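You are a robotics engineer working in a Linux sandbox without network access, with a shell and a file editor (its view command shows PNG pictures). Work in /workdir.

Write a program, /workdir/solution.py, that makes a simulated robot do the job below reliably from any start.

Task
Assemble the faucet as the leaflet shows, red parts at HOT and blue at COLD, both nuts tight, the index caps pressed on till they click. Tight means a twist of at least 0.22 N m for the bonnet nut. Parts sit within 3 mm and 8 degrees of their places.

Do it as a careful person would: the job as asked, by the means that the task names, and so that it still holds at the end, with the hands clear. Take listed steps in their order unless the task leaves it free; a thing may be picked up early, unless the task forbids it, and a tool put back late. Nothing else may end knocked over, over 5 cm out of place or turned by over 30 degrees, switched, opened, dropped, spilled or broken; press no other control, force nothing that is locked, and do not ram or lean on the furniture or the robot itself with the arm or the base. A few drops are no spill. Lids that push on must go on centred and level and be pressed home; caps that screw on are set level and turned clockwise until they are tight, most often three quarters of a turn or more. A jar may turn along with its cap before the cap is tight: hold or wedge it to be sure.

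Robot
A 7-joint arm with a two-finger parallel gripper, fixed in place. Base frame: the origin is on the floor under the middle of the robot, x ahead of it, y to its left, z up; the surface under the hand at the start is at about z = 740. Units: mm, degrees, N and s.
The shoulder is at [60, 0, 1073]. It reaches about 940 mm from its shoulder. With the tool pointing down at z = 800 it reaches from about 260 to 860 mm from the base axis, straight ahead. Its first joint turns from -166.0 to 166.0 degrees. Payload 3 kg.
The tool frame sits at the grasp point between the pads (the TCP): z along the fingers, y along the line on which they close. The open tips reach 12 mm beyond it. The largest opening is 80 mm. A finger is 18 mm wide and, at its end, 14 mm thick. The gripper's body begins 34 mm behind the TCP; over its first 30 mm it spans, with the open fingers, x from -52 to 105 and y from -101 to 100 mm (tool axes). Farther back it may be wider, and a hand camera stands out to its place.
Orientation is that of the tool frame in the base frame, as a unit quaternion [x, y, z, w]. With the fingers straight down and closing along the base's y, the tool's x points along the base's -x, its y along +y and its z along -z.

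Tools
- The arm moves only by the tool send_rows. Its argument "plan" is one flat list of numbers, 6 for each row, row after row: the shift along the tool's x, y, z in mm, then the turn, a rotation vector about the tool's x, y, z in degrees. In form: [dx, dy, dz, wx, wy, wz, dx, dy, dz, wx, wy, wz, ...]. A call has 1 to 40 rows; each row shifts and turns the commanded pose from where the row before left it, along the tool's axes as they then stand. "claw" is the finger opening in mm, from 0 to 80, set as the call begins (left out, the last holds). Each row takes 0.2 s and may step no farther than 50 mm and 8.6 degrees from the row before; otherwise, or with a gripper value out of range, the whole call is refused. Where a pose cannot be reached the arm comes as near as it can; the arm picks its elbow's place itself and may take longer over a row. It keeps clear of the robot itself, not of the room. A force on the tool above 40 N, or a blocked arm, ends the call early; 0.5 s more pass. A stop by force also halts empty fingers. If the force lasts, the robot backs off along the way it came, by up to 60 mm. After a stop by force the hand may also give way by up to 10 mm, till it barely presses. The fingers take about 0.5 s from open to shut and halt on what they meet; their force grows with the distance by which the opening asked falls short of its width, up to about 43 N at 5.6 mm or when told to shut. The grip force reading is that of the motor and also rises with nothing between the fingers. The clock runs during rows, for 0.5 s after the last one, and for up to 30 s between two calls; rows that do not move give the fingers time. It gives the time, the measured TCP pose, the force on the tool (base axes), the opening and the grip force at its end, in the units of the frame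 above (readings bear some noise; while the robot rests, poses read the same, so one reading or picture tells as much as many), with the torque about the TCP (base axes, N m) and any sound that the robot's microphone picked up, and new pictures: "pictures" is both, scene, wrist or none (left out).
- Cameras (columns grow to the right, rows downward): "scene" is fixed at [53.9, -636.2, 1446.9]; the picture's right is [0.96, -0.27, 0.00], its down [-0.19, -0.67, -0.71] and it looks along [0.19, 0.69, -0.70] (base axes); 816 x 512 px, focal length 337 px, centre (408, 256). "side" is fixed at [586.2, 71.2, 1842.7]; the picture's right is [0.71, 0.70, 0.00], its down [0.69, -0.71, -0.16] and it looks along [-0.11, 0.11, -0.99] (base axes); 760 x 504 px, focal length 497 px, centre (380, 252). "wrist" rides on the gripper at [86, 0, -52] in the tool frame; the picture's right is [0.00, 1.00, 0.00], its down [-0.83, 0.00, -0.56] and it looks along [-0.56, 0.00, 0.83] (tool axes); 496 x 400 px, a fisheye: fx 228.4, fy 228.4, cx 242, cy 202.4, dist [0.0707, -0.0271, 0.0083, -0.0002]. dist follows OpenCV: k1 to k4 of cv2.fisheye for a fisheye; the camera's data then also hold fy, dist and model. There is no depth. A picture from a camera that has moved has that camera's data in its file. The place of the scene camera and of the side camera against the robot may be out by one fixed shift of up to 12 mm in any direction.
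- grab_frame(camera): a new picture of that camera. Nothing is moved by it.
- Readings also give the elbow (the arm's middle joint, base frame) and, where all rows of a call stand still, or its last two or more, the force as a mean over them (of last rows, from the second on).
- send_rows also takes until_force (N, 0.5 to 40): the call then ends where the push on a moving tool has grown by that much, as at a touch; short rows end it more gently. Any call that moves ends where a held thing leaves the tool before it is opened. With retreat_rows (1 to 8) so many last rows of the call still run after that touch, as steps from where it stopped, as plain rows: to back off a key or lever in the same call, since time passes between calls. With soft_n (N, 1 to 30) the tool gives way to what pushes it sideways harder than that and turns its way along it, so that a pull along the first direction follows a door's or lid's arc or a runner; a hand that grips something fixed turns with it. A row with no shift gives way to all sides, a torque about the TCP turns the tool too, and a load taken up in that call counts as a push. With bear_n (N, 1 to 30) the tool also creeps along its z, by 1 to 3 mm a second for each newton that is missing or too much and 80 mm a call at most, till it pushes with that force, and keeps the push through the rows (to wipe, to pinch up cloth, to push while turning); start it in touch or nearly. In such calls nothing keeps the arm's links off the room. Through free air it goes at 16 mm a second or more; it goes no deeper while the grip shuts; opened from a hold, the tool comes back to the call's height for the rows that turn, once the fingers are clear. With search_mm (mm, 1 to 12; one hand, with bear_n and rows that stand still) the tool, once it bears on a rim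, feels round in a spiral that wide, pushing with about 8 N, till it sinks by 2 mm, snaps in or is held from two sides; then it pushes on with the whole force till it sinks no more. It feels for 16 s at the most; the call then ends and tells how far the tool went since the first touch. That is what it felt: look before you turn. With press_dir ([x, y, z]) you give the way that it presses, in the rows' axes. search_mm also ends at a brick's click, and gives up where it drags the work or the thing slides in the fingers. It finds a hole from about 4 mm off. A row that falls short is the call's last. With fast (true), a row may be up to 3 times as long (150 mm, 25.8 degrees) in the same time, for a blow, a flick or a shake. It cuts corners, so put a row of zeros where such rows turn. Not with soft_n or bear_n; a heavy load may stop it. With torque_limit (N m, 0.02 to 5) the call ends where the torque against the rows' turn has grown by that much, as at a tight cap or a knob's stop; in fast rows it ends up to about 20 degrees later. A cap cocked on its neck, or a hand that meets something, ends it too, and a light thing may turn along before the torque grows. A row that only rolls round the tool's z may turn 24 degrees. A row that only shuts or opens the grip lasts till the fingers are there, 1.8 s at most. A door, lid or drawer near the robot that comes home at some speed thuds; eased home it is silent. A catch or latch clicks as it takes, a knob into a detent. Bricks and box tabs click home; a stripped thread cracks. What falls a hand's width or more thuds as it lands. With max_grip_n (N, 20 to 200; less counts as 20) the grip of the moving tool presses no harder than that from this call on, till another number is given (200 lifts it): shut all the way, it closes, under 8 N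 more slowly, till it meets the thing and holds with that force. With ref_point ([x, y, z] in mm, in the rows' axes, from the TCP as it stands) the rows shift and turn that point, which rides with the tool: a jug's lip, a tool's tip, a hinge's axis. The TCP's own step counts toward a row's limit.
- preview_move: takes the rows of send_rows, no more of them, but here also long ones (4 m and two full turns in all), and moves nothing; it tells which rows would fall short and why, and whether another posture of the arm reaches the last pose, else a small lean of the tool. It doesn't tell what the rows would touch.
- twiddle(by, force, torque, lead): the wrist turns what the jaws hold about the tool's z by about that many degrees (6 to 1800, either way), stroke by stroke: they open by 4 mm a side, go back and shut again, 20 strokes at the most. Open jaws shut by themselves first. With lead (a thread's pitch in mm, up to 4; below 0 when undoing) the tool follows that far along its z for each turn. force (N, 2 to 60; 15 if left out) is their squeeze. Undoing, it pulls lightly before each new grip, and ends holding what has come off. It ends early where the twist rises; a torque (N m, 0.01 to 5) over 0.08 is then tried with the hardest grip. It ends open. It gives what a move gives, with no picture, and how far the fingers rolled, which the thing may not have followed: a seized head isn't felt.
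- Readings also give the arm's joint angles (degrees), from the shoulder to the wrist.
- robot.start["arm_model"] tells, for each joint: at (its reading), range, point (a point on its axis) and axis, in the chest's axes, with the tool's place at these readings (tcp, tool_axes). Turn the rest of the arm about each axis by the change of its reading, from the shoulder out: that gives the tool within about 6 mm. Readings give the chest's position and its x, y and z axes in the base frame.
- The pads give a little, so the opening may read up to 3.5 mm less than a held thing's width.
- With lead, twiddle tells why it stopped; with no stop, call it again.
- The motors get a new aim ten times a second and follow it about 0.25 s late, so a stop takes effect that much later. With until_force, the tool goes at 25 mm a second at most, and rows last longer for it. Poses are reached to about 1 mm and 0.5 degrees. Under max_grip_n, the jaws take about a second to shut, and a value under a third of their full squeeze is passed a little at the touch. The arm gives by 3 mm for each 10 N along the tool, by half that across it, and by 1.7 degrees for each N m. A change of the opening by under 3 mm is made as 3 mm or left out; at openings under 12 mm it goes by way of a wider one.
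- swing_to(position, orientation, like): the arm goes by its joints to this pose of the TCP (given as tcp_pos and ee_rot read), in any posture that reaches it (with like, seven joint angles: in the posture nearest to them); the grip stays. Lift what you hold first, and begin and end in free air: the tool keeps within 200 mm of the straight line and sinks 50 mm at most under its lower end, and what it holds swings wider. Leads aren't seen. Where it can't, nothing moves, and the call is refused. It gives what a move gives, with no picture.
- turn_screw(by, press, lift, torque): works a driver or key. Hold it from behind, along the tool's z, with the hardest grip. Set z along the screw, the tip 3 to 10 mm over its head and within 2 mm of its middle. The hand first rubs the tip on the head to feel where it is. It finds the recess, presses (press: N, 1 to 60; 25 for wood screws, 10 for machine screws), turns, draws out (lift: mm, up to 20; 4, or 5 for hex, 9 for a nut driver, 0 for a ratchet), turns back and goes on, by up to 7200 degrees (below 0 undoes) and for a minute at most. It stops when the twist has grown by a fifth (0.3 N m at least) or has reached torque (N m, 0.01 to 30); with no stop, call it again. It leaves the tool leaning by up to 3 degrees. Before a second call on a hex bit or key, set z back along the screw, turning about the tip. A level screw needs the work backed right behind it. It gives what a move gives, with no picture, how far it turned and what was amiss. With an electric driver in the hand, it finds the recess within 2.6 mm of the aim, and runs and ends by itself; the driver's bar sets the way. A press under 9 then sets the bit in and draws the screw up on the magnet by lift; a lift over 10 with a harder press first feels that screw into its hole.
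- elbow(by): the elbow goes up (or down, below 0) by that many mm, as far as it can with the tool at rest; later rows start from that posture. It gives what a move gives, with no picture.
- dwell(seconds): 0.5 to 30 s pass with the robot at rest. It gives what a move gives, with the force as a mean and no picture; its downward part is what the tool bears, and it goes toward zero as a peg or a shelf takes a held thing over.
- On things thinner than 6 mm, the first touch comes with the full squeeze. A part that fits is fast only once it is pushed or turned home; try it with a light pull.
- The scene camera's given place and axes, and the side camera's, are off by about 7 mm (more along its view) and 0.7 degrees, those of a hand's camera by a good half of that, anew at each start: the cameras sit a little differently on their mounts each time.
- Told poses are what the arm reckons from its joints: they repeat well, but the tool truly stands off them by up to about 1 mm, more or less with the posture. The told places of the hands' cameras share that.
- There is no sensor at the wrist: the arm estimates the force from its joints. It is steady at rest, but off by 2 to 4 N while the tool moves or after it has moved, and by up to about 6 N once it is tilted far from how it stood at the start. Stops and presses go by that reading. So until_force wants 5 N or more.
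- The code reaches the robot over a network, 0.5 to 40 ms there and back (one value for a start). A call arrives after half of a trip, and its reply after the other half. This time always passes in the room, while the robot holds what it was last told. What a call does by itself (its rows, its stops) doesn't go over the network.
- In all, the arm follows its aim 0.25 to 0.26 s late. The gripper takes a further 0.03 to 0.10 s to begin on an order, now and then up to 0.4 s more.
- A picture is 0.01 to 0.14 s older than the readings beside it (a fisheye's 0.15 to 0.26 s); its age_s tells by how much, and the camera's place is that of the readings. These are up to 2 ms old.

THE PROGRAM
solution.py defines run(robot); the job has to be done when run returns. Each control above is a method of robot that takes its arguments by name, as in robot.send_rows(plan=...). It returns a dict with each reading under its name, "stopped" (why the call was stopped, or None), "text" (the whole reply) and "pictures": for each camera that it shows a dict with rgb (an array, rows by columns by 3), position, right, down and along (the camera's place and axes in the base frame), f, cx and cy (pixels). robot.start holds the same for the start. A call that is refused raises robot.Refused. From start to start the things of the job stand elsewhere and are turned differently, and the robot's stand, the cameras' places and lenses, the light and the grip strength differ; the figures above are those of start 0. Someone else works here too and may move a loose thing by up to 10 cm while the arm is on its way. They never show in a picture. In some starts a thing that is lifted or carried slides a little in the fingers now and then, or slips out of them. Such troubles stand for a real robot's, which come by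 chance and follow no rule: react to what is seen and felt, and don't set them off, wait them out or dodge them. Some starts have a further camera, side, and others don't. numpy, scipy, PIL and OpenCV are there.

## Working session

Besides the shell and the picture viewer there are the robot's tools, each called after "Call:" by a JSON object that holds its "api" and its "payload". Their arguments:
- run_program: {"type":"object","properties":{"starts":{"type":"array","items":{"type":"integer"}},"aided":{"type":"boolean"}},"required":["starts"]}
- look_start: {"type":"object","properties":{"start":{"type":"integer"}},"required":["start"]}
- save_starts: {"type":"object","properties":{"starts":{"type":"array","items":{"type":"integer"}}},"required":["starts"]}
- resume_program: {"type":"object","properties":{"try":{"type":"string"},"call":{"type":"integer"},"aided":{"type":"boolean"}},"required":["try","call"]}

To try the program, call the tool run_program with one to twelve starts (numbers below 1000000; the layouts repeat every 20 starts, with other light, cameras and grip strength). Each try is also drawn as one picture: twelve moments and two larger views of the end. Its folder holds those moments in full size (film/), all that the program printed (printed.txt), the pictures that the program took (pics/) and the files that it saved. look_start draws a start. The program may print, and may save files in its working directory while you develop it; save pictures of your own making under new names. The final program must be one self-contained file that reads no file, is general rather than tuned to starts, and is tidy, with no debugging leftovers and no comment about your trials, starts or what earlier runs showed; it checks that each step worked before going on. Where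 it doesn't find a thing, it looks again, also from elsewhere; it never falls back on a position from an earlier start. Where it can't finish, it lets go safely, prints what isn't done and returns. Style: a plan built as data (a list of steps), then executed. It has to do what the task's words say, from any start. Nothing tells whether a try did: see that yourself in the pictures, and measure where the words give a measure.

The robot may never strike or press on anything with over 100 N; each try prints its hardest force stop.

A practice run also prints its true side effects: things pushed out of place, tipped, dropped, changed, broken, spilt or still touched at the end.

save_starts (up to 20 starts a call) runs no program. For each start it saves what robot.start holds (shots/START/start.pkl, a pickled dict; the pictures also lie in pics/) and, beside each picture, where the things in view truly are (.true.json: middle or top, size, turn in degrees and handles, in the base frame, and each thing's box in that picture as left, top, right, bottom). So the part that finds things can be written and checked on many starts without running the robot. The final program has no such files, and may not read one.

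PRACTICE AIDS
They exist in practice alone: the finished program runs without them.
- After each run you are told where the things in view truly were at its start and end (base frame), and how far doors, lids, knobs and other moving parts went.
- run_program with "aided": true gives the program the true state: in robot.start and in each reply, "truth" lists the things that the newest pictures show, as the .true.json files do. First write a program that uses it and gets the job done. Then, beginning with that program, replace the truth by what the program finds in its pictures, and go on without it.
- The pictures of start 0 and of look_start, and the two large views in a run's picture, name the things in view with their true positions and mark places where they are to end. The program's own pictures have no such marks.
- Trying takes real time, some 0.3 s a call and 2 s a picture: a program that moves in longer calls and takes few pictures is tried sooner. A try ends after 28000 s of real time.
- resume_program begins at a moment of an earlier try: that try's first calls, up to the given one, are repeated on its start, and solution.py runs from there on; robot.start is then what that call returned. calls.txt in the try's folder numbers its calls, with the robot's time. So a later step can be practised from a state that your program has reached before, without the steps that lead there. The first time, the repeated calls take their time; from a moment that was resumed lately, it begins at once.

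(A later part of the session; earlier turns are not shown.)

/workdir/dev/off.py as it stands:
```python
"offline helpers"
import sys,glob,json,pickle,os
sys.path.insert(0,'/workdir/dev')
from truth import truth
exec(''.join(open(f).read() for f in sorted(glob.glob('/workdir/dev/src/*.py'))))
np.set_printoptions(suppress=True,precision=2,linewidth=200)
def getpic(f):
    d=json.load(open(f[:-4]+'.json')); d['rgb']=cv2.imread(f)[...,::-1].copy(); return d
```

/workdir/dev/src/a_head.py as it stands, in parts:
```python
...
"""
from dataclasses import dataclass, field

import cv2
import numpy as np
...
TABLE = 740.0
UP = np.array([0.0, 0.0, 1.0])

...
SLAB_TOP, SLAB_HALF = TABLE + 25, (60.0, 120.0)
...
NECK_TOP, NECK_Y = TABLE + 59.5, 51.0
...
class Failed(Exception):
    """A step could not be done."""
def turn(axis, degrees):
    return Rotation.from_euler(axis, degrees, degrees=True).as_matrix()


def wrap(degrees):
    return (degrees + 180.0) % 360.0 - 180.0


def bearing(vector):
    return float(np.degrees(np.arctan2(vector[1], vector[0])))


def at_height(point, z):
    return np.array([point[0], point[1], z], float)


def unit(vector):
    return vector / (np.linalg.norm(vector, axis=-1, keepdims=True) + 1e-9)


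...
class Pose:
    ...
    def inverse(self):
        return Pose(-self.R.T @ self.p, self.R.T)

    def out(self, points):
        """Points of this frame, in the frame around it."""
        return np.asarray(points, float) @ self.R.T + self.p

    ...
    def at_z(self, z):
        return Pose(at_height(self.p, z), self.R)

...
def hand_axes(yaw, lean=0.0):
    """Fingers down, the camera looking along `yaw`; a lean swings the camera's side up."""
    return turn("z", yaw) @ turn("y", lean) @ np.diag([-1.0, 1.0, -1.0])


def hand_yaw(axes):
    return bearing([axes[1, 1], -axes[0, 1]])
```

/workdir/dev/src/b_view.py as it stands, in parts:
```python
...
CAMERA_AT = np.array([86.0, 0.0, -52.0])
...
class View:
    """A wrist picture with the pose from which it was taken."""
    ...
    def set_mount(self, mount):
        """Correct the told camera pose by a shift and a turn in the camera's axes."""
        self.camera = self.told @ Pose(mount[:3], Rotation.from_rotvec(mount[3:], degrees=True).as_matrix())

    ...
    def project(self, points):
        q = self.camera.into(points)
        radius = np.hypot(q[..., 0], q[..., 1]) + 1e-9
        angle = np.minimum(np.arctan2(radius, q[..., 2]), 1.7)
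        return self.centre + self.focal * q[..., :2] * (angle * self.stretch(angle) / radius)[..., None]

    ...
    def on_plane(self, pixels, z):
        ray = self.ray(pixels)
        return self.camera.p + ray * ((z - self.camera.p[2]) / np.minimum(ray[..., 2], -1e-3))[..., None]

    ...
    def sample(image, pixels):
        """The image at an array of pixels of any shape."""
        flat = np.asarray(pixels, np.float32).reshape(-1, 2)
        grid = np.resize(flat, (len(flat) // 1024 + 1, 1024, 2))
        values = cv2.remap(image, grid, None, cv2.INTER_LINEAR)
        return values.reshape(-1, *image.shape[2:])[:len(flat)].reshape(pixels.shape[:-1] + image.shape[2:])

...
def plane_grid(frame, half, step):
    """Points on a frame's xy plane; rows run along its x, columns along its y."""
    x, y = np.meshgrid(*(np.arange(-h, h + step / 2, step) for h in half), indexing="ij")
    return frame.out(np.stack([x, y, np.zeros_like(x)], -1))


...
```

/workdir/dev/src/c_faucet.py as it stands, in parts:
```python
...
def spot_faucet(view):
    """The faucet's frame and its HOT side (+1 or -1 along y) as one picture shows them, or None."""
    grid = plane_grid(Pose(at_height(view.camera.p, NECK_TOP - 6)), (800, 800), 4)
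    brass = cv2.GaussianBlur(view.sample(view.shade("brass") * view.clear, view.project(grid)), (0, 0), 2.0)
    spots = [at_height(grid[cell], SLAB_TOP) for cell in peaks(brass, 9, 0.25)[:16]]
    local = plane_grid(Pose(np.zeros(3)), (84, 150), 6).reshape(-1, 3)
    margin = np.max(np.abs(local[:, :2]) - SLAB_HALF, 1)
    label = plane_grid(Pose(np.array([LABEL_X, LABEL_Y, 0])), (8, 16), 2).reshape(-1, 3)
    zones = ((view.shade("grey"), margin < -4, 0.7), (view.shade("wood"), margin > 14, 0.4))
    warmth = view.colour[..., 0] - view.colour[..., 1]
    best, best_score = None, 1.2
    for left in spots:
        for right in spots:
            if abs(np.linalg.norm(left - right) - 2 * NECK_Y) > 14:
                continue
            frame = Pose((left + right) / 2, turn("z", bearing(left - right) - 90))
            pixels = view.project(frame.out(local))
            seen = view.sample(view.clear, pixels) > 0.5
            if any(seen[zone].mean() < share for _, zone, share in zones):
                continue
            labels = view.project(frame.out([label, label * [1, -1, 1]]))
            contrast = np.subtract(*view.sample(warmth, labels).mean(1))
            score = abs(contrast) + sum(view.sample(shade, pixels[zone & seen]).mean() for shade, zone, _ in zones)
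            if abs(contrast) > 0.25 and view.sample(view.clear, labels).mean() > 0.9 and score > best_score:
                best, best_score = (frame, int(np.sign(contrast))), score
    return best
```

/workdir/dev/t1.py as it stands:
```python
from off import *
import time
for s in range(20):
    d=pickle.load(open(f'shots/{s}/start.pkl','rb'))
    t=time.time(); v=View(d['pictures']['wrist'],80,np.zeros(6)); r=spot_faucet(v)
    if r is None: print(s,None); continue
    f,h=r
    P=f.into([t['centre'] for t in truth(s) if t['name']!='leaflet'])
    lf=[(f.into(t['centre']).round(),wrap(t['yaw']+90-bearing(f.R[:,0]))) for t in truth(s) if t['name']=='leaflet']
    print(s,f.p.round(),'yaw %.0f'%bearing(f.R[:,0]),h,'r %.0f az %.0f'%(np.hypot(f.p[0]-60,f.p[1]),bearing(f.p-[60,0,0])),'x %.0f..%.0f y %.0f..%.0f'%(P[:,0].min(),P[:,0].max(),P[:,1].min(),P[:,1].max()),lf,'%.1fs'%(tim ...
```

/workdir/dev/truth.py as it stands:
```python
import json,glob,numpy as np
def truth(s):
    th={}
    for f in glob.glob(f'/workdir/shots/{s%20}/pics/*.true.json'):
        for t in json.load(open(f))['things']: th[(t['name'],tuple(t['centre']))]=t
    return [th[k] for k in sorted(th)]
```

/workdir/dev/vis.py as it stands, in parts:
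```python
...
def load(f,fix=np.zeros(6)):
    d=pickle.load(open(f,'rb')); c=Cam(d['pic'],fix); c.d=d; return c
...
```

```bash
cd /workdir; python dev/t1.py; cat dev/ba.py; cat dev/t3.py; cat dev/crop.py dev/mont.py; ls runs; ls runs/005_start10 runs/014_start10
```

```text
0 [581. 192. 765.] yaw 0 1 r 555 az 20 x -121..111 y -342..426 [] 0.1s
1 [ 581. -112.  765.] yaw 0 1 r 533 az -12 x -198..94 y -442..400 [(array([190., -77., 108.]), -13.0)] 0.0s
2 [380. 509. 765.] yaw -137 1 r 602 az 58 x -132..200 y -344..374 [] 0.0s
3 None
4 [729.  52. 765.] yaw -180 1 r 671 az 4 x -165..158 y -304..404 [] 0.0s
5 [359. 475. 765.] yaw 45 1 r 561 az 58 x -190..113 y -373..425 [] 0.0s
6 None
7 [559. 335. 765.] yaw 45 1 r 601 az 34 x -149..218 y -366..255 [] 0.0s
8 None
9 [347. 480. 765.] yaw 45 1 r 559 az 59 x -175..92 y -369..294 [] 0.0s
10 [582. 144. 765.] yaw 0 1 r 542 az 15 x -156..109 y -343..376 [] 0.0s
11 [639.  92. 765.] yaw 0 1 r 586 az 9 x -203..87 y -396..372 [] 0.0s
12 [ 523. -387.  765.] yaw -48 1 r 603 az -40 x -205..108 y -358..333 [] 0.0s
13 [486. 479. 765.] yaw 45 1 r 641 az 48 x -159..122 y -357..244 [] 0.0s
14 None
15 [636. 139. 765.] yaw 2 1 r 592 az 14 x -208..85 y -426..361 [] 0.0s
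16 [583. 136. 765.] yaw 0 1 r 541 az 15 x -163..105 y -308..356 [] 0.0s
17 [319. 517. 765.] yaw 45 1 r 578 az 63 x -192..139 y -310..370 [(array([279., -37., 108.]), 9.999999999999972)] 0.0s
18 None
19 [316. 583. 765.] yaw 47 1 r 637 az 66 x -175..124 y -301..353 [] 0.0s
import sys; sys.path.insert(0,'dev')
from vis import *
D='runs/005_start10/'
cams=[load(D+f'body{k}.pkl') for k in range(9)]
sift=cv2.SIFT_create(contrastThreshold=0.01)
F=[]
for c in cams:
    m=np.zeros(c.rgb.shape[:2],np.uint8); cv2.circle(m,(242,202),255,255,-1); m[250:]=0
    o,P=c.ortho((620,115),760,(170,200),0.6); mo,_=c.ortho((620,115),760,(170,200),0.6,img=m)
    kp,de=sift.detectAndCompute(cv2.cvtColor(o,cv2.COLOR_RGB2GRAY),(mo>250).astype(np.uint8))
    pt=np.array([k.pt for k in kp]); W=np.c_[620+170-pt[:,1]*.6,115+200-pt[:,0]*.6,np.full(len(pt),760)]
    F.append((c.proj(W),de,W))
M=[]
for i in range(9):
  for j in range(i):
    for a,b in cv2.BFMatcher().knnMatch(F[i][1],F[j][1],k=2):
        if a.distance<.7*b.distance and np.linalg.norm(F[i][2][a.queryIdx]-F[j][2][a.trainIdx])<30:
            M.append((i,j,*F[i][0][a.queryIdx],*F[j][0][a.trainIdx]))
M=np.array(M); print(len(M))
I,J=M[:,0].astype(int),M[:,1].astype(int)
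def geo(x):
    for c in cams:
        c.set(x[:6]); 
        if len(x)>6: c.c=np.array([242,202.4])+x[6:8]; 
    a=np.zeros((len(M),3));b=a.copy();pa=a.copy();pb=a.copy()
    for k,c in enumerate(cams):
        a[I==k]=c.ray(M[I==k,2:4]); pa[I==k]=c.p; b[J==k]=c.ray(M[J==k,4:6]); pb[J==k]=c.p
    n=np.cross(a,b); nn=np.linalg.norm(n,axis=1)
    t=np.einsum('ij,ij->i',np.cross(pb-pa,b),n)/nn**2
    return np.einsum('ij,ij->i',pb-pa,n)/nn,pa+a*t[:,None]
r=least_squares(lambda x:np.r_[geo(x)[0],x[:3]*.05],np.zeros(6),loss='cauchy',f_scale=.3)
e,P=geo(r.x); print(r.x.round(2),np.median(abs(e)))
ok=abs(e)<.5
h,b=np.histogram(P[ok,2],np.arange(730,830,1)); print([(int(x),int(y)) for x,y in zip(b,h) if y>8])
C=np.array([[0,1,0],[-.827,0,-.562],[-.562,0,.827]]).T
print('tool frame',C@r.x[:3])
np.save('dev/fix10.npy',r.x)
from off import *
m=np.load('dev/fix10c.npy')
def V(f): 
    d=pickle.load(open(f,'rb')); return View(d['pic'],d['opening'],m)
D='runs/005_start10/'
def symc(v,c,z,R):
    from scipy.optimize import minimize
    rr=np.arange(1,R,.4); ring=np.array([circle(r,0,48) for r in rr])
    def cost(x):
        s=v.sample(v.colour,v.project(ring+[x[0],x[1],z]))*[1,1,.5]; return s.var(1).sum()
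    return minimize(cost,c,method='Nelder-Mead',options=dict(initial_simplex=np.array(c)+[[0,0],[1,0],[0,1]],xatol=.01,fatol=1e-9)).x
tiles=[]
for n,top,side,c,z,R,rc,foot in [('nut',D+'nut_top',D+'nut_side',(631,412),760,21,18,740),('collar',D+'collar_top',D+'collar_side',(443,520),766,25,22.5,740),('cap',D+'cap_top',D+'cap_side',(487,-61),755,12,9.7,740),('cart',D+'cart_top',D+'cart_side2',(473,426),762,12,9.5,740),('rod',D+'rod_top',D+'rod_side2',(619,-199),836,9,7,800),('knob','runs/004_start10/knob_top',None,(426,70),774,28,25,740),('neck',D+'body0',None,(591,89),799.5,17,14,0)]:
    v=V(top+'.pkl'); c=symc(v,np.array(c,float),z,R)
    rr=np.arange(0,R,.1); prof=v.sample(v.rgb,v.project(np.array([circle(r,0,72) for r in rr])+[*c,z])).mean(1)
    g=np.linalg.norm(np.gradient(cv2.GaussianBlur(np.log(prof+8),(1,0),0.01,sigmaY=1.5),axis=0),axis=1)
    print(n,c,v.camera.p,'edges r',[(round(rr[i],1),round(g[i]*100,1)) for i in range(1,len(g)-1) if g[i]>g[i-1] and g[i]>g[i+1] and g[i]>.008])
    if side:
        v=V(side+'.pkl'); a=np.radians(bearing(v.camera.p[:2]-c)+np.arange(-100,100,.6)); h=np.arange(42,-4,-.1)
        A,H=np.meshgrid(a,h); P=np.stack([c[0]+rc*np.cos(A),c[1]+rc*np.sin(A),H+foot],-1)
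        t=v.sample(v.rgb,v.project(P)).clip(0,255).astype(np.uint8).copy()
        t=(255*(t/255.)**.7).astype(np.uint8)
        for k in range(0,42,2):
            y=int((42-k)/.1); cv2.line(t,(160,y),(172,y),(0,255,0),1); cv2.putText(t,str(k),(175,y+4),0,.35,(0,255,0),1)
        tiles.append(t)
cv2.imwrite('dev/v.png',np.hstack(tiles)[...,::-1])
# spout tip
from vis import tri,load
a=[load(f'runs/004_start10/{n}.pkl',m) for n in ('cart_side','nut_top','nut_side')]
def uv(px,py,v0): return (142+199-((px%500)+.5)/2.5+.5, v0+199-((py%500)+.5)/2.5+.5)
print('tip',tri(a,[uv(1410,612,170),uv(864,1098,0),uv(848,1787,170)]),tri(a,[uv(1417,652,170),uv(870,1172,0),uv(852,1838,170)]))
import sys,cv2,numpy as np
# crop.py cols scale u0 u1 v0 v1 files...
cols,sc=int(sys.argv[1]),float(sys.argv[2]); u0,u1,v0,v1=map(int,sys.argv[3:7]); ims=[]
for f in sys.argv[7:]:
    im=cv2.imread(f)[v0:v1,u0:u1][::-1,::-1]
    im=cv2.resize(im,None,fx=sc,fy=sc,interpolation=cv2.INTER_CUBIC)
    cv2.putText(im,f.split('/')[-1][:-4],(3,14),0,0.5,(0,255,255),1); ims.append(im)
while len(ims)%cols: ims.append(np.zeros_like(ims[0]))
cv2.imwrite('dev/v.png',np.vstack([np.hstack(ims[i:i+cols]) for i in range(0,len(ims),cols)]))
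import sys,cv2,numpy as np
# mont.py out cols scale [rot] files...
out,cols,sc=sys.argv[1],int(sys.argv[2]),float(sys.argv[3]); fs=sys.argv[4:]
rot=fs[0]=='rot'
if rot: fs=fs[1:]
ims=[]
for f in fs:
    im=cv2.imread(f)
    if rot: im=im[::-1,::-1]
    im=cv2.resize(im,None,fx=sc,fy=sc,interpolation=cv2.INTER_CUBIC)
    if ims: im=cv2.resize(im,ims[0].shape[1::-1])
    cv2.putText(im,f.split('/')[-1],(3,14),0,0.5,(0,255,255),1); ims.append(im)
while len(ims)%cols: ims.append(np.zeros_like(ims[0]))
cv2.imwrite(out,np.vstack([np.hstack(ims[i:i+cols]) for i in range(0,len(ims),cols)]))
002_start1
003_start1
004_start10
005_start10
006_start10
007_start10
008_start10
009_start10
010_start10
011_start10
012_start10
013_start10
014_start10
runs/005_start10:
body0.pkl
body0.png
body1.pkl
body1.png
body2.pkl
body2.png
body3.pkl
body3.png
body4.pkl
body4.png
body5.pkl
body5.png
body6.pkl
body6.png
body7.pkl
body7.png
body8.pkl
body8.png
calls.txt
cap_side.pkl
cap_side.png
cap_top.pkl
cap_top.png
cart_side.pkl
cart_side.png
cart_side2.pkl
cart_side2.png
cart_top.pkl
cart_top.png
collar_side.pkl
collar_side.png
collar_top.pkl
collar_top.png
film
film.png
hand_scene.pkl
hand_scene.png
hand_side.pkl
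hand_side.png
nut_side.pkl
nut_side.png
nut_top.pkl
nut_top.png
pics
printed.txt
rod_side.pkl
rod_side.png
rod_side2.pkl
rod_side2.png
rod_top.pkl
rod_top.png
solution.py

runs/014_start10:
calls.txt
cap_done.pkl
cap_done.png
cap_in.pkl
cap_in.png
cap_over.pkl
cap_over.png
cap_pressed.pkl
cap_pressed.png
collar_done.pkl
collar_done.png
collar_in.pkl
collar_in.png
collar_over.pkl
collar_over.png
film
film.png
knob_done.pkl
knob_done.png
knob_in.pkl
knob_in.png
knob_over.pkl
knob_over.png
knob_pressed.pkl
knob_pressed.png
pics
printed.txt
rod_done.pkl
rod_done.png
rod_grip.pkl
rod_grip.png
rod_in.pkl
rod_in.png
rod_lift.pkl
rod_lift.png
rod_over.pkl
rod_over.png
solution.py
```

View /workdir/start0/pics/000_wrist.png

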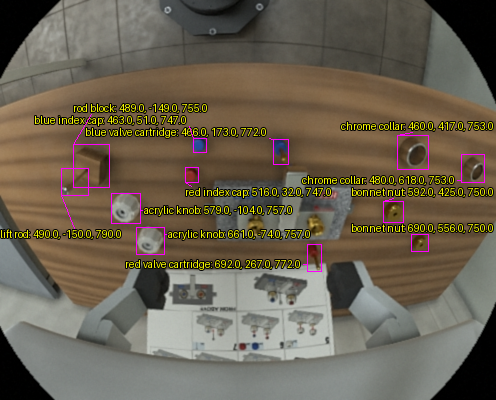

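View /workdir/start0/pics/000_scene.png

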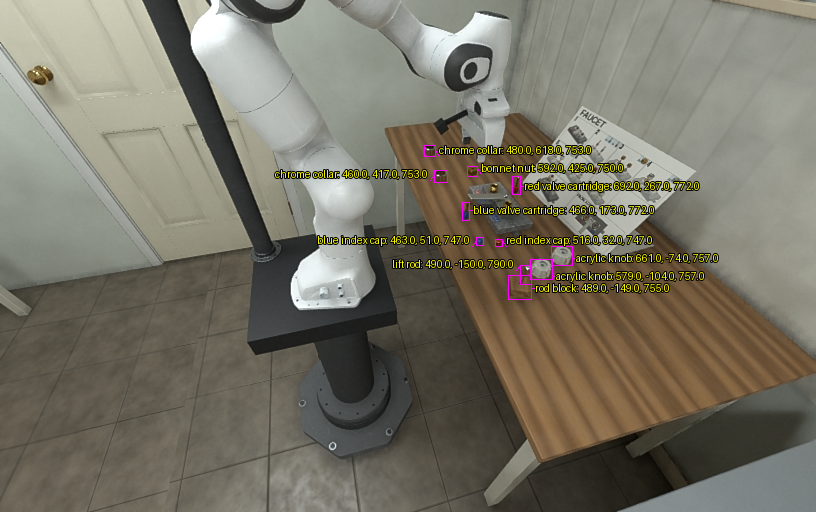

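```bash
cd /workdir; cat > dev/t4.py <<'E'
from off import *
for s in range(20):
    d=pickle.load(open(f'shots/{s}/start.pkl','rb'))
    if s==0: print(d.keys()); print(d['arm_model']); print(truth(0)[0]); print([t for t in truth(1) if t['name']=='leaflet'])
    far=sorted([(round(np.hypot(t['centre'][0]-60,t['centre'][1])),t['name']) for t in truth(s) if t['name']!='leaflet'])
    print(s,d['tcp_pos'],d['chest position'],'rod',[r for r,n in far if n=='lift rod'],far[0],[f for f in far if f[0]>770],len(far))
E
python dev/t4.py; python dev/mont.py dev/v.png 2 1.0 runs/005_start10/hand_scene.png runs/005_start10/hand_side.png
```

```text
dict_keys(['stopped', 'text', 'time_s', 'tcp_pos', 'ee_rot', 'ft_force', 'wrist_torque', 'opening', 'grasp_force', 'joint angles', 'elbow', 'chest position', 'chest axes', 'pictures', 'arm_model'])
{'at': [16.31, -24.15, 1.61, 151.46, 0.82, 52.72, 17.2], 'range': [[-164.0, 164.0], [-99.0, 99.0], [-164.0, 164.0], [6.0, 174.0], [-164.0, 164.0], [-33.0, 179.0], [-209.0, 119.0]], 'point': [[60.0, 0.0, 0.0], [60.0, 0.0, 0.0], [-64.1, -36.3, 288.3], [7.5, -12.9, 322.1], [346.5, 93.7, 154.9], [346.5, 93.7, 154.9], [430.5, 119.8, 47.9]], 'axis': [[0.0, 0.0, 1.0], [-0.2808, 0.9598, 0.0], [-0.3927, -0.1149, 0.9125], [-0.3053, 0.9522, -0.0115], [0.7595, 0.2362, -0.6062], [-0.297, 0.9549, -0.0002], [-0.0006, -0.0003, -1.0]], 'slides': [False, False, False, False, False, False, False], 'tcp': [430.4, 119.8, -52.1], 'tool_axes': [[-1.0, -0.0013, 0.0006], [-0.0013, 1.0, -0.0003], [-0.0006, -0.0003, -1.0]]}
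{'name': 'acrylic knob', 'centre': [579.0, -104.0, 757.0], 'size': [52.0, 49.0, 34.0], 'yaw': 176.0, 'tilt': 0, 'foot_top_z': [740.0, 774.0], 'box': [530, 259, 552, 279]}
[{'name': 'leaflet', 'centre': [771.0, -189.0, 873.0], 'size': [420.0, 193.0, 265.0], 'yaw': -103.0, 'tilt': 0, 'foot_top_z': [740.0, 1005.0], 'box': [228, 94, 400, 256]}]
0 [430.4, 119.8, 1020.9] [-0.2, 0.0, 1073.0] rod [455] (406, 'blue index cap') [(840, 'bonnet nut')] 12
1 [466.7, -132.7, 1062.4] [-0.1, 0.0, 1073.1] rod [611] (350, 'bonnet nut') [(809, 'acrylic knob')] 12
2 [64.8, 409.5, 1058.8] [-0.1, 0.0, 1073.0] rod [477] (397, 'chrome collar') [(823, 'bonnet nut')] 11
3 [409.2, 366.9, 1014.5] [-0.0, -0.1, 1072.8] rod [581] (509, 'acrylic knob') [(822, 'bonnet nut'), (878, 'bonnet nut')] 11
4 [398.9, 135.6, 1059.4] [0.1, -0.1, 1073.0] rod [765] (529, 'chrome collar') [(889, 'blue valve cartridge')] 11
5 [365.5, 155.0, 1109.0] [0.0, 0.1, 1072.9] rod [486] (358, 'blue index cap') [] 12
6 [392.7, 120.3, 1084.5] [0.1, 0.1, 1073.1] rod [563] (479, 'chrome collar') [(814, 'blue valve cartridge'), (815, 'bonnet nut'), (816, 'bonnet nut')] 12
7 [481.1, 60.0, 1062.7] [0.0, 0.1, 1072.9] rod [655] (478, 'blue valve cartridge') [(817, 'red valve cartridge')] 12
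8 [343.6, 441.8, 1093.0] [-0.1, 0.1, 1073.0] rod [489] (391, 'red index cap') [] 12
9 [464.9, 292.5, 1051.4] [0.1, -0.1, 1073.0] rod [615] (389, 'acrylic knob') [] 12
10 [436.2, 281.6, 1013.2] [-0.0, -0.1, 1073.1] rod [591] (373, 'acrylic knob') [(794, 'bonnet nut')] 11
11 [433.4, 218.5, 1066.8] [0.1, 0.0, 1073.0] rod [550] (416, 'red index cap') [] 11
12 [98.1, -363.3, 1015.1] [-0.0, 0.1, 1072.8] rod [596] (469, 'red index cap') [] 12
13 [124.3, 454.3, 1105.4] [-0.2, 0.1, 1073.0] rod [740] (537, 'bonnet nut') [(781, 'bonnet nut'), (795, 'acrylic knob')] 11
14 [-24.0, 376.7, 1073.4] [0.1, 0.1, 1073.1] rod [625] (381, 'blue index cap') [] 11
15 [480.1, 69.3, 1024.0] [-0.2, -0.1, 1073.0] rod [576] (392, 'blue index cap') [] 12
16 [369.2, 314.8, 1036.0] [-0.0, -0.0, 1073.1] rod [552] (360, 'red index cap') [] 11
17 [299.9, 438.4, 1019.0] [0.0, 0.1, 1072.9] rod [507] (384, 'red index cap') [(819, 'red valve cartridge'), (825, 'bonnet nut')] 12
18 [329.6, 340.9, 1089.7] [0.0, -0.0, 1073.0] rod [683] (499, 'red index cap') [(790, 'bonnet nut'), (791, 'red valve cartridge'), (833, 'chrome collar'), (879, 'blue valve cartridge')] 11
19 [259.4, 429.4, 1048.8] [-0.1, -0.2, 1073.1] rod [559] (434, 'red index cap') [(783, 'bonnet nut'), (785, 'red valve cartridge')] 12
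```

```bash
cd /workdir
cat > dev/build.py <<'E'
import sys,glob
parts=[open(f).read().strip('\n') for f in sorted(glob.glob('/workdir/dev/src/*.py'))+['/workdir/dev/'+a for a in sys.argv[1:]]]
src='\n\n\n'.join(parts)+'\n'
compile(src,'solution.py','exec')
open('/workdir/solution.py','w').write(src); print(len(src.split('\n')),'lines')
E
python - <<'E'
import re
p='/workdir/dev/src/c_faucet.py'
s=open(p).read()
s=s.replace('''            frame = Pose((left + right) / 2, turn("z", bearing(left - right) - 90))
''','''            frame = Pose((left + right) / 2, turn("z", bearing(left - right) - 90))
            if frame.R[:, 0] @ (frame.p - SHOULDER) < 0:
                continue
''')
s+='''

def calibrate(views, frame):
    """The correction of the camera's mount that makes all views agree on the slab's speckles."""
    spots = [(x, y) for x in (-45, 45) for y in range(-100, 101, 25)] + [(x, y) for x in (-15, 15) for y in (-103, 103)]
    half, mount = 12, np.zeros(6)
    for reach in (22, 4):
        window = plane_grid(Pose(np.zeros(3)), (half + reach,) * 2, 1.0)
        pairs = []
        for spot in spots:
            tiles = {}
            for view in views:
                pixels = view.project(frame.out(window + [*spot, 0]))
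                if view.sample(view.clear, pixels[reach:-reach, reach:-reach]).min() > 0.5:
                    tile = view.sample(view.rgb[..., 1].copy(), pixels)
                    tiles[view] = cv2.GaussianBlur(tile, (0, 0), 0.9) - cv2.GaussianBlur(tile, (0, 0), 4)
            for one, other in combinations(tiles, 2):
                match = cv2.matchTemplate(tiles[other], tiles[one][reach:-reach, reach:-reach], cv2.TM_CCOEFF_NORMED)
                shift = summit(match) if match.max() > 0.6 else None
                if shift is not None:
                    ends = frame.out([[*spot, 0], [*(spot + shift - reach), 0]])
                    pairs.append([views.index(one), *one.project(ends[0]), views.index(other), *other.project(ends[1])])
        if len(pairs) < 20:
            raise Failed("the slab shows too little to calibrate the camera on")
        sightings = np.reshape(pairs, (-1, 3))

        def mismatch(guess):
            points = np.zeros((len(sightings), 3))
            for index, view in enumerate(views):
                view.set_mount(guess)
                own = sightings[:, 0] == index
                points[own] = view.on_plane(sightings[own, 1:], SLAB_TOP)
            return np.r_[(points[::2] - points[1::2])[:, :2].ravel(), guess[:3] * 0.02, guess[3:] * 0.2]

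        for scale in (3.0, 0.3):
            mount = least_squares(mismatch, mount, loss="cauchy", f_scale=scale).x
        mismatch(mount)
    return mount
'''
open(p,'w').write(s)
p='/workdir/dev/src/b_view.py'
s=open(p).read()
s+='''

def summit(score):
    """Where a score map is highest, to a fraction of a cell; None if that is on its border."""
    i, j = np.unravel_index(np.argmax(score), score.shape)
    if not (0 < i < score.shape[0] - 1 and 0 < j < score.shape[1] - 1):
        return None
    lines = score[i - 1:i + 2, j], score[i, j - 1:j + 2]
    return np.array([i, j]) + [(a - c) / (2 * (a - 2 * b + c) - 1e-9) for a, b, c in lines]
'''
open(p,'w').write(s)
p='/workdir/dev/src/a_head.py'
s=open(p).read()
s=s.replace("from dataclasses import dataclass, field\n","from dataclasses import dataclass, field\nfrom itertools import combinations\n")
s=s.replace("UP = np.array","SHOULDER = np.array([60.0, 0.0, 1073.0])\nUP = np.array")
open(p,'w').write(s)
E
cat > dev/src/f_arm.py <<'E'
# ---------------------------------------------------------------- the arm

TWISTS = (-60.0, 190.0)  # the hand's yaw against the arm's bearing, as far as the wrist turns freely
REST = [0.0] * 6


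def azimuth(point):
    return bearing(point - SHOULDER)


def twist(pose):
    middle = np.mean(TWISTS)
    return wrap(hand_yaw(pose.R) - azimuth(pose.p) - middle) + middle


def within_reach(pose):
    """Whether the wrist, 207 mm behind the TCP and 88 mm aside, can be brought there."""
    flange = pose.out([0, 0, -207]) - SHOULDER
    outward = unit(flange - (flange @ pose.R[:, 2]) * pose.R[:, 2])
    return np.linalg.norm(flange - 88 * outward) < 712 and TWISTS[0] <= twist(pose) <= TWISTS[1]


def between(start, goal, step, swing=8.0):
    """Poses along the straight way to `goal`, turning the way round that the wrist allows."""
    roll = twist(goal) - twist(start) + wrap(azimuth(goal.p) - azimuth(start.p))
    rest = Rotation.from_matrix((turn("z", roll) @ start.R).T @ goal.R).as_rotvec()
    angle = np.hypot(roll, np.degrees(np.linalg.norm(rest)))
    count = int(np.ceil(max(np.linalg.norm(goal.p - start.p) / step, angle / swing, 1)))
    return [Pose(start.p + t * (goal.p - start.p), turn("z", t * roll) @ start.R @ Rotation.from_rotvec(t * rest).as_matrix())
            for t in np.arange(1, count + 1) / count]


class Arm:
    """Moves to poses in the base frame, and keeps the newest readings."""

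    def __init__(self, robot):
        self.robot = robot
        self.read(robot.start)
        self.aim = self.pose

    def read(self, reply):
        self.pose = Pose(np.array(reply["tcp_pos"], float), Rotation.from_quat(reply["ee_rot"]).as_matrix())
        self.opening = reply["opening"]
        self.force = np.array(reply["ft_force"], float)
        self.torque = np.array(reply["wrist_torque"], float)
        self.text = reply["text"]
        self.stopped = bool(reply["stopped"]) or "out of reach" in self.text

    def send(self, rows, **options):
        self.read(self.robot.send_rows(plan=[float(value) for row in rows for value in row], **options))

    def move(self, *goals, step=45.0, swing=8.0, **options):
        """Go through the goals in turn. False where the arm was stopped on the way."""
        poses = [self.aim]
        for goal in goals:
            poses += between(poses[-1], goal, step, swing)
        steps = [a.inverse() @ b for a, b in zip(poses, poses[1:])]
        rows = [[*s.p, *Rotation.from_matrix(s.R).as_rotvec(degrees=True)] for s in steps]
        for first in range(0, len(rows), 40):
            self.send(rows[first:first + 40], **options)
            if self.stopped:
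                self.aim = self.pose
                return False
        self.aim = poses[-1]
        return True

    def settle(self):
        """In free air, bring the reckoned aim halfway to the measured pose."""
        error = self.aim.inverse() @ self.pose
        self.aim = self.aim @ Pose(error.p / 2, Rotation.from_rotvec(Rotation.from_matrix(error.R).as_rotvec() / 2).as_matrix())

    def grip(self, opening, **options):
        self.send([REST] * 3, claw=float(opening), **options)

    def picture(self):
        """A wrist picture, taken once the hand has come to rest."""
        reply = self.robot.send_rows(plan=REST, pictures="wrist")
        self.read(reply)
        return reply["pictures"]["wrist"]
E
cat > dev/x1.py <<'E'
import pickle
def run(robot):
    np.set_printoptions(suppress=True,precision=2)
    arm=Arm(robot); mount=np.zeros(6); log=[]; views=[]
    def look(tag):
        reply=robot.send_rows(plan=REST,pictures='wrist'); arm.read(reply); arm.settle()
        log.append(dict(tag=tag,pic=reply['pictures']['wrist'],opening=arm.opening,truth=reply.get('truth'),q=reply['joint angles']))
        views.append(View(log[-1]['pic'],arm.opening,mount,views[0].wood if views else None)); return views[-1]
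    def eye(p,yaw):
        R=hand_axes(yaw); return Pose(np.array(p)-R@CAMERA_AT,R)
    found=spot_faucet(View(robot.start['pictures']['wrist'],80,mount))
    arm.move(arm.pose.at_z(max(arm.pose.p[2],1060)))
    for az in sorted((20,60,-25,100,-65),key=lambda a:abs(a-20)+0.5*abs(a-azimuth(arm.pose.p))):
        if found: break
        arm.move(Pose(at_height(SHOULDER+turn('z',az)@[450,0,0],1100),hand_axes(az)))
        found=spot_faucet(look('sweep')); views.clear(); print('sweep',az,found and found[0].p)
    f,hot=found; yaw=bearing(f.R[:,0])
    arm.move(eye(at_height(f.out([-110,0,0]),1080),yaw)); f2=spot_faucet(look('above')); print(f.p,f2 and (f2[0].p,f2[1]))
    f=f2[0]; yaw=bearing(f.R[:,0])
    for y in (300,-300):
        arm.move(eye(at_height(f.out([-170,y,0]),1080),yaw)); look('survey')
    arm.move(eye(at_height(f.out([-170,0,0]),1000),yaw)); look('survey')
    for side,tw in ((1,-45),(-1,5),(1,135),(-1,185)):
        p=at_height(f.out([0,side*NECK_Y,0]),935); g=eye(p,azimuth(p)+tw)
        ok=arm.move(g); look('neck'); print(ok,twist(g),within_reach(g),log[-1]['q'],arm.pose.p-g.p)
    pickle.dump(dict(log=log,frame=(f.p,f.R),truth=robot.start.get('truth')),open('log.pkl','wb'))
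    print('mount',calibrate(views,f))
E
python dev/build.py x1.py
```

```text
395 lines
```

Call:
{"api": "run_program", "payload": {"starts": [0,3,6,8,14,18], "aided": true}}

```text
start 0: the program ran to its end; ended at 26 s after 17 calls; force stops 0; side effects: none; picture: runs/015_start0/film.png
truly, at the start (base frame, mm): red valve cartridge middle [692.0, 267.0, 772.0], turned -142.0 degrees; chrome collar middle [480.0, 618.0, 753.0], turned -80.0 degrees; acrylic knob middle [661.0, -74.0, 757.0], turned -87.0 degrees; blue valve cartridge middle [466.0, 173.0, 772.0], turned -56.0 degrees; chrome collar middle [460.0, 417.0, 753.0], turned 21.0 degrees; acrylic knob middle [579.0, -104.0, 757.0], turned 176.0 degrees; lift rod middle [490.0, -150.0, 790.0], turned -113.0 degrees; bonnet nut middle [690.0, 556.0, 750.0], turned -34.0 degrees; red index cap middle [516.0, 32.0, 747.0], turned 158.0 degrees; bonnet nut middle [592.0, 425.0, 750.0], turned -142.0 degrees; blue index cap middle [463.0, 51.0, 747.0], turned 157.0 degrees; rod block middle [489.0, -149.0, 755.0], turned -113.0 degrees
truly, at the end (base frame, mm): red valve cartridge middle [692.0, 267.0, 772.0], turned -142.0 degrees; chrome collar middle [480.0, 618.0, 753.0], turned -80.0 degrees; acrylic knob middle [661.0, -74.0, 757.0], turned -87.0 degrees; blue valve cartridge middle [466.0, 173.0, 772.0], turned -56.0 degrees; chrome collar middle [460.0, 417.0, 753.0], turned 21.0 degrees; acrylic knob middle [579.0, -104.0, 757.0], turned 176.0 degrees; lift rod middle [490.0, -150.0, 790.0], turned -113.0 degrees; bonnet nut middle [690.0, 556.0, 750.0], turned -34.0 degrees; red index cap middle [516.0, 32.0, 747.0], turned 158.0 degrees; bonnet nut middle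 [592.0, 425.0, 750.0], turned -142.0 degrees; blue index cap middle [463.0, 51.0, 747.0], turned 157.0 degrees; rod block middle [489.0, -149.0, 755.0], turned -113.0 degrees; leaflet middle [857.0, 108.0, 873.0], turned -86.0 degrees
[580.9 191.6 765. ] (array([588.9, 191.5, 765. ]), 1)
True -39.579414073785756 True [19.8, 29.7, -0.6, 106.0, 0.4, 44.3, 39.0] [-0.   -0.24 -0.2 ]
True 4.323534022141956 True [10.2, 28.5, 5.7, 108.2, -4.0, 43.5, -1.7] [-0.26 -0.11 -0.3 ]
True 128.3201281251823 True [-4.1, 16.1, 34.7, 132.4, -15.7, 35.4, -117.1] [ 0.22  0.61 -0.1 ]
True 185.9265159427498 True [-25.1, 6.7, 38.0, 144.4, -8.1, 30.6, -180.1] [-0.36 -0.27 -0.6 ]
mount [-2.31  1.7  -5.8  -0.58 -0.28  0.11]

start 3: the program ran to its end; ended at 29 s after 19 calls; force stops 0; side effects: none; picture: runs/015_start3/film.png
truly, at the start (base frame, mm): red valve cartridge middle [720.0, 337.0, 772.0], turned 168.0 degrees; chrome collar middle [532.0, 441.0, 753.0], turned -144.0 degrees; acrylic knob middle [567.0, 46.0, 757.0], turned 9.0 degrees; blue valve cartridge middle [587.0, 318.0, 772.0], turned 22.0 degrees; chrome collar middle [660.0, 247.0, 753.0], turned 159.0 degrees; acrylic knob middle [550.0, -264.0, 757.0], turned -22.0 degrees; lift rod middle [626.0, -132.0, 790.0], turned -81.0 degrees; bonnet nut middle [746.0, 452.0, 750.0], turned 30.0 degrees; red index cap middle [557.0, -176.0, 747.0], turned -73.0 degrees; bonnet nut middle [901.0, 252.0, 750.0], turned -91.0 degrees; blue index cap middle [744.0, -143.0, 747.0], turned 80.0 degrees
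truly, at the end (base frame, mm): red valve cartridge middle [720.0, 337.0, 772.0], turned 168.0 degrees; chrome collar middle [532.0, 441.0, 753.0], turned -144.0 degrees; acrylic knob middle [567.0, 46.0, 757.0], turned 9.0 degrees; blue valve cartridge middle [587.0, 318.0, 772.0], turned 22.0 degrees; chrome collar middle [660.0, 247.0, 753.0], turned 159.0 degrees; acrylic knob middle [550.0, -264.0, 757.0], turned -22.0 degrees; lift rod middle [626.0, -132.0, 790.0], turned -81.0 degrees; bonnet nut middle [746.0, 452.0, 750.0], turned 30.0 degrees; red index cap middle [557.0, -176.0, 747.0], turned -73.0 degrees; bonnet nut middle [901.0, 252.0, 750.0], turned -91.0 degrees; blue index cap middle [744.0, -143.0, 747.0], turned 80.0 degrees; rod block middle [624.0, -131.0, 755.0], turned -81.0 degrees; leaflet middle [902.0, -8.0, 873.0], turned -93.0 degrees
sweep 20 [685.3  89.7 765. ]
[685.3  89.7 765. ] (array([691.8,  88.8, 765. ]), 1)
True -40.07679142882483 True [27.1, 43.3, -24.5, 87.0, 20.6, 54.3, 28.7] [ 0.02  1.03 -0.4 ]
True 4.404021674491588 True [17.2, 43.9, -17.0, 83.4, 14.1, 54.9, -11.8] [-0.53 -0.23 -0.7 ]
True 129.058813043992 True [8.6, 22.0, 10.0, 119.3, -5.6, 39.1, -125.3] [ 0.   -0.36 -0.6 ]
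True 185.78189252360676 True [-8.7, 17.0, 11.2, 127.3, -5.4, 36.2, -181.8] [ 0.31  0.15 -0.1 ]
mount [ 4.01 -2.3   0.19 -0.77 -0.25  0.06]

start 6: the program ran to its end; ended at 30 s after 19 calls; force stops 0; side effects: none; picture: runs/015_start6/film.png
truly, at the start (base frame, mm): red valve cartridge middle [207.0, 546.0, 772.0], turned 147.0 degrees; chrome collar middle [176.0, 667.0, 753.0], turned -122.0 degrees; acrylic knob middle [488.0, 244.0, 757.0], turned -23.0 degrees; blue valve cartridge middle [-23.0, 810.0, 772.0], turned -157.0 degrees; chrome collar middle [301.0, 414.0, 753.0], turned 75.0 degrees; acrylic knob middle [238.0, 491.0, 757.0], turned -171.0 degrees; lift rod middle [510.0, 339.0, 790.0], turned -75.0 degrees; bonnet nut middle [139.0, 812.0, 750.0], turned -153.0 degrees; red index cap middle [446.0, 286.0, 747.0], turned -53.0 degrees; bonnet nut middle [218.0, 800.0, 750.0], turned 128.0 degrees; blue index cap middle [443.0, 413.0, 747.0], turned -129.0 degrees; rod block middle [508.0, 339.0, 755.0], turned -75.0 degrees
truly, at the end (base frame, mm): red valve cartridge middle [207.0, 546.0, 772.0], turned 147.0 degrees; chrome collar middle [176.0, 667.0, 753.0], turned -122.0 degrees; acrylic knob middle [488.0, 244.0, 757.0], turned -23.0 degrees; blue valve cartridge middle [-23.0, 810.0, 772.0], turned -157.0 degrees; chrome collar middle [301.0, 414.0, 753.0], turned 75.0 degrees; acrylic knob middle [238.0, 491.0, 757.0], turned -171.0 degrees; lift rod middle [510.0, 339.0, 790.0], turned -75.0 degrees; bonnet nut middle [139.0, 812.0, 750.0], turned -153.0 degrees; red index cap middle [446.0, 286.0, 747.0], turned -53.0 degrees; bonnet nut middle [218.0, 800.0, 750.0], turned 128.0 degrees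; blue index cap middle [443.0, 413.0, 747.0], turned -129.0 degrees; rod block middle [508.0, 339.0, 755.0], turned -75.0 degrees; leaflet middle [493.0, 766.0, 873.0], turned -47.0 degrees
sweep 20 [357.7 613.9 765. ]
[357.7 613.9 765. ] (array([351.9, 616.2, 765. ]), 1)
True -40.46552103730478 True [55.7, 54.3, 13.0, 63.8, -11.7, 63.0, 45.4] [1.15 0.37 0.1 ]
True 4.424690120537264 True [47.4, 49.5, 19.9, 74.3, -17.6, 59.0, 4.3] [-0.21 -0.24  0.4 ]
True 129.61532926025853 True [32.5, 41.6, 47.0, 102.9, -37.5, 52.4, -106.8] [ 0.15 -0.32  0.  ]
True 185.74669940389953 True [3.9, 36.4, 58.3, 119.3, -42.5, 48.3, -157.8] [-0.09  0.    0.8 ]
mount [ 4.15  2.92 -1.11  0.11  0.17 -0.29]

start 8: the program ran to its end; ended at 31 s after 19 calls; force stops 0; side effects: none; picture: runs/015_start8/film.png
truly, at the start (base frame, mm): red valve cartridge middle [52.0, 628.0, 772.0], turned 115.0 degrees; chrome collar middle [116.0, 465.0, 753.0], turned -132.0 degrees; acrylic knob middle [520.0, 401.0, 757.0], turned 52.0 degrees; blue valve cartridge middle [236.0, 656.0, 772.0], turned 151.0 degrees; chrome collar middle [196.0, 428.0, 753.0], turned 132.0 degrees; acrylic knob middle [561.0, 185.0, 757.0], turned -136.0 degrees; lift rod middle [469.0, 268.0, 790.0], turned -13.0 degrees; bonnet nut middle [155.0, 636.0, 750.0], turned 4.0 degrees; red index cap middle [425.0, 139.0, 747.0], turned 18.0 degrees; bonnet nut middle [171.0, 555.0, 750.0], turned 28.0 degrees; blue index cap middle [348.0, 296.0, 747.0], turned 1.0 degrees; rod block middle [468.0, 267.0, 755.0], turned -13.0 degrees; leaflet middle [516.0, 694.0, 873.0], turned -41.0 degrees
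truly, at the end (base frame, mm): red valve cartridge middle [52.0, 628.0, 772.0], turned 115.0 degrees; chrome collar middle [116.0, 465.0, 753.0], turned -132.0 degrees; acrylic knob middle [520.0, 401.0, 757.0], turned 52.0 degrees; blue valve cartridge middle [236.0, 656.0, 772.0], turned 151.0 degrees; chrome collar middle [196.0, 428.0, 753.0], turned 132.0 degrees; acrylic knob middle [561.0, 185.0, 757.0], turned -136.0 degrees; lift rod middle [469.0, 268.0, 790.0], turned -13.0 degrees; bonnet nut middle [155.0, 636.0, 750.0], turned 4.0 degrees; red index cap middle [425.0, 139.0, 747.0], turned 18.0 degrees; bonnet nut middle [171.0, 555.0, 750.0], turned 28.0 degrees; blue index cap middle [348.0, 296.0, 747.0], turned 1.0 degrees; rod block middle [468.0, 267.0, 755.0], turned -13.0 degrees; leaflet middle [516.0, 694.0, 873.0], turned -41.0 degrees
sweep 20 [348.9 479.8 765. ]
[348.9 479.8 765. ] (array([342.7, 475.1, 765. ]), 1)
True -39.48496384941899 True [65.0, 28.2, -6.8, 108.8, 4.6, 43.2, 36.5] [ 0.03 -0.61  0.  ]
True 4.314773387726717 True [54.8, 27.2, 0.0, 110.1, -0.2, 42.5, -4.2] [0.31 0.19 0.1 ]
True 128.17634723095938 True [42.0, 13.1, 28.3, 135.0, -10.9, 33.8, -120.2] [0.08 0.03 1.  ]
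True 185.94302852578323 True [23.6, 4.9, 28.9, 145.9, -4.3, 30.0, -182.9] [-0.12  0.49 -0.5 ]
mount [-3.96  2.5   0.69 -0.31  0.01 -0.19]

start 14: the program ran to its end; ended at 33 s after 19 calls; force stops 0; side effects: none; picture: runs/015_start14/film.png
truly, at the start (base frame, mm): red valve cartridge middle [187.0, 688.0, 772.0], turned -147.0 degrees; chrome collar middle [246.0, 716.0, 753.0], turned -50.0 degrees; acrylic knob middle [196.0, 507.0, 757.0], turned 79.0 degrees; blue valve cartridge middle [106.0, 530.0, 772.0], turned -179.0 degrees; chrome collar middle [425.0, 609.0, 753.0], turned 8.0 degrees; acrylic knob middle [396.0, 390.0, 757.0], turned 152.0 degrees; lift rod middle [595.0, 323.0, 790.0], turned -30.0 degrees; bonnet nut middle [62.0, 627.0, 750.0], turned -24.0 degrees; red index cap middle [406.0, 210.0, 747.0], turned 157.0 degrees; bonnet nut middle [162.0, 609.0, 750.0], turned 95.0 degrees; blue index cap middle [354.0, 242.0, 747.0], turned 176.0 degrees
truly, at the end (base frame, mm): red valve cartridge middle [187.0, 688.0, 772.0], turned -147.0 degrees; chrome collar middle [246.0, 716.0, 753.0], turned -50.0 degrees; acrylic knob middle [196.0, 507.0, 757.0], turned 79.0 degrees; blue valve cartridge middle [106.0, 530.0, 772.0], turned -179.0 degrees; chrome collar middle [425.0, 609.0, 753.0], turned 8.0 degrees; acrylic knob middle [396.0, 390.0, 757.0], turned 152.0 degrees; lift rod middle [595.0, 323.0, 790.0], turned -30.0 degrees; bonnet nut middle [62.0, 627.0, 750.0], turned -24.0 degrees; red index cap middle [406.0, 210.0, 747.0], turned 157.0 degrees; bonnet nut middle [162.0, 609.0, 750.0], turned 95.0 degrees; blue index cap middle [354.0, 242.0, 747.0], turned 176.0 degrees; rod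 block middle [594.0, 322.0, 755.0], turned -30.0 degrees; leaflet middle [583.0, 728.0, 873.0], turned -47.0 degrees
sweep 20 [353.6 552.3 765. ]
[353.6 552.3 765. ] (array([357.2, 556.7, 765. ]), 1)
True -40.09459118181336 True [70.0, 41.3, -10.9, 86.7, 9.2, 53.1, 35.1] [-0.1 -0.5 -0.3]
True 4.389861478441048 True [60.8, 39.5, -3.4, 89.0, 2.6, 51.6, -6.0] [-0.14  0.67  0.  ]
True 129.0846866178839 True [48.9, 24.1, 23.7, 118.3, -14.9, 40.3, -118.9] [-0.37  0.37 -0.1 ]
True 185.80644646339204 True [26.0, 16.9, 30.0, 130.3, -14.1, 36.1, -175.9] [ 0.21  0.46 -0.2 ]
mount [-2.53 -2.59  2.72 -0.23  0.25  0.18]

start 18: the program ran to its end; ended at 27 s after 19 calls; force stops 0; side effects: none; picture: runs/015_start18/film.png
truly, at the start (base frame, mm): red valve cartridge middle [817.0, 230.0, 772.0], turned 85.0 degrees; chrome collar middle [549.0, 281.0, 753.0], turned 73.0 degrees; acrylic knob middle [571.0, 159.0, 757.0], turned 161.0 degrees; blue valve cartridge middle [808.0, 461.0, 772.0], turned 30.0 degrees; chrome collar middle [823.0, 334.0, 753.0], turned -115.0 degrees; acrylic knob middle [609.0, -109.0, 757.0], turned -101.0 degrees; lift rod middle [697.0, -247.0, 790.0], turned -93.0 degrees; bonnet nut middle [697.0, 468.0, 750.0], turned 149.0 degrees; red index cap middle [537.0, -148.0, 747.0], turned 175.0 degrees; bonnet nut middle [615.0, 239.0, 750.0], turned -174.0 degrees; blue index cap middle [615.0, -47.0, 747.0], turned -28.0 degrees
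truly, at the end (base frame, mm): red valve cartridge middle [817.0, 230.0, 772.0], turned 85.0 degrees; chrome collar middle [549.0, 281.0, 753.0], turned 73.0 degrees; acrylic knob middle [571.0, 159.0, 757.0], turned 161.0 degrees; blue valve cartridge middle [808.0, 461.0, 772.0], turned 30.0 degrees; chrome collar middle [823.0, 334.0, 753.0], turned -115.0 degrees; acrylic knob middle [609.0, -109.0, 757.0], turned -101.0 degrees; lift rod middle [697.0, -247.0, 790.0], turned -93.0 degrees; bonnet nut middle [697.0, 468.0, 750.0], turned 149.0 degrees; red index cap middle [537.0, -148.0, 747.0], turned 175.0 degrees; bonnet nut middle [615.0, 239.0, 750.0], turned -174.0 degrees; blue index cap middle [615.0, -47.0, 747.0], turned -28.0 degrees; rod block middle [696.0, -246.0, 755.0], turned -93.0 degrees; leaflet middle [960.0, -21.0, 873.0], turned -89.0 degrees
sweep 20 [733.8  89.7 765. ]
[733.8  89.7 765. ] (array([736.7,  91.3, 765. ]), 1)
True -40.41433372664389 True [29.2, 57.2, -35.4, 66.9, 32.2, 65.4, 26.6] [-0.49 -0.28  0.1 ]
True 4.4331029194415805 True [23.5, 55.2, -30.4, 68.1, 27.4, 63.8, -16.5] [ 0.51  0.37 -0.3 ]
True 129.54305861821769 True [23.5, 29.2, -6.7, 107.0, 4.6, 43.9, -132.3] [ 0.54 -0.3   0.1 ]
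True 185.73258927198003 True [5.9, 21.6, -3.2, 119.7, 2.2, 38.6, -187.1] [ 0.04  0.2  -1.4 ]
mount [ 0.52 -1.62  3.25 -0.66 -0.03  0.18]
```

```bash
cd /workdir; cat >> dev/off.py <<'E'
def survey(run):
    d=pickle.load(open(run+'/log.pkl','rb')); vs=[]
    for e in d['log']:
        if e['tag']=='sweep': continue
        vs.append(View(e['pic'],e['opening'],np.zeros(6),vs[0].wood if vs else None)); vs[-1].tag=e['tag']; vs[-1].truth=e['truth']
    return vs,Pose(*d['frame'])
def save(im,f='/workdir/dev/v.png'): cv2.imwrite(f,np.clip(im,0,255).astype(np.uint8)[...,::-1])
E
cat > dev/t5.py <<'E'
from off import *
import time
rows=[]
for r in sorted(glob.glob('runs/015_*')):
    vs,f=survey(r); t=time.time(); m=calibrate(vs,f); t=time.time()-t
    m1=calibrate(vs[4:],f); m2=calibrate(vs[:1]+vs[3:],f)
    print(r,m,m1,m2,t)
    for v in vs: v.set_mount(m)
    tiles=[]
    for v,side in zip(vs[4:],(1,-1,1,-1)):
        g=plane_grid(Pose(at_height(f.out([0,side*51,0]),NECK_TOP),f.R),(25,25),.25)
        tiles.append(v.sample(v.rgb,v.project(g)))
    g=plane_grid(Pose(at_height(f.out([0,0,0]),790),f.R),(25,25),.25)
    tiles+= [v.sample(v.rgb,v.project(g)) for v in vs[4:8:2]]
    rows.append(np.hstack(tiles))
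save(np.vstack(rows))
E
python dev/t5.py
```

```text
runs/015_start0 [-2.31  1.7  -5.8  -0.58 -0.28  0.11] [-2.75  1.05 -5.93 -0.79 -0.27  0.26] [-2.78  1.6  -5.67 -0.6  -0.19  0.19] 0.54599928855896
runs/015_start14 [-2.53 -2.59  2.72 -0.23  0.25  0.18] [-2.11 -2.37  2.22 -0.25  0.13  0.02] [-3.14 -2.49  2.55 -0.25  0.46  0.07] 0.5786490440368652
runs/015_start18 [ 0.52 -1.62  3.25 -0.66 -0.03  0.18] [ 0.44 -1.61  2.83 -0.72 -0.05  0.22] [ 0.59 -1.51  2.99 -0.67 -0.05  0.16] 0.6510050296783447
runs/015_start3 [ 4.01 -2.3   0.19 -0.77 -0.25  0.06] [ 4.61 -2.44  0.6  -0.73 -0.32 -0.13] [ 4.14 -2.27  0.31 -0.74 -0.23 -0.08] 0.5723311901092529
runs/015_start6 [ 4.15  2.92 -1.11  0.11  0.17 -0.29] [ 4.36  2.82 -1.45  0.02  0.13 -0.35] [ 4.08  2.97 -1.14  0.12  0.19 -0.32] 0.5237786769866943
runs/015_start8 [-3.96  2.5   0.69 -0.31  0.01 -0.19] [-3.4   3.09  1.13 -0.02 -0.14 -0.21] [-3.7   2.45  0.19 -0.4  -0.1  -0.15] 0.6165354251861572
```

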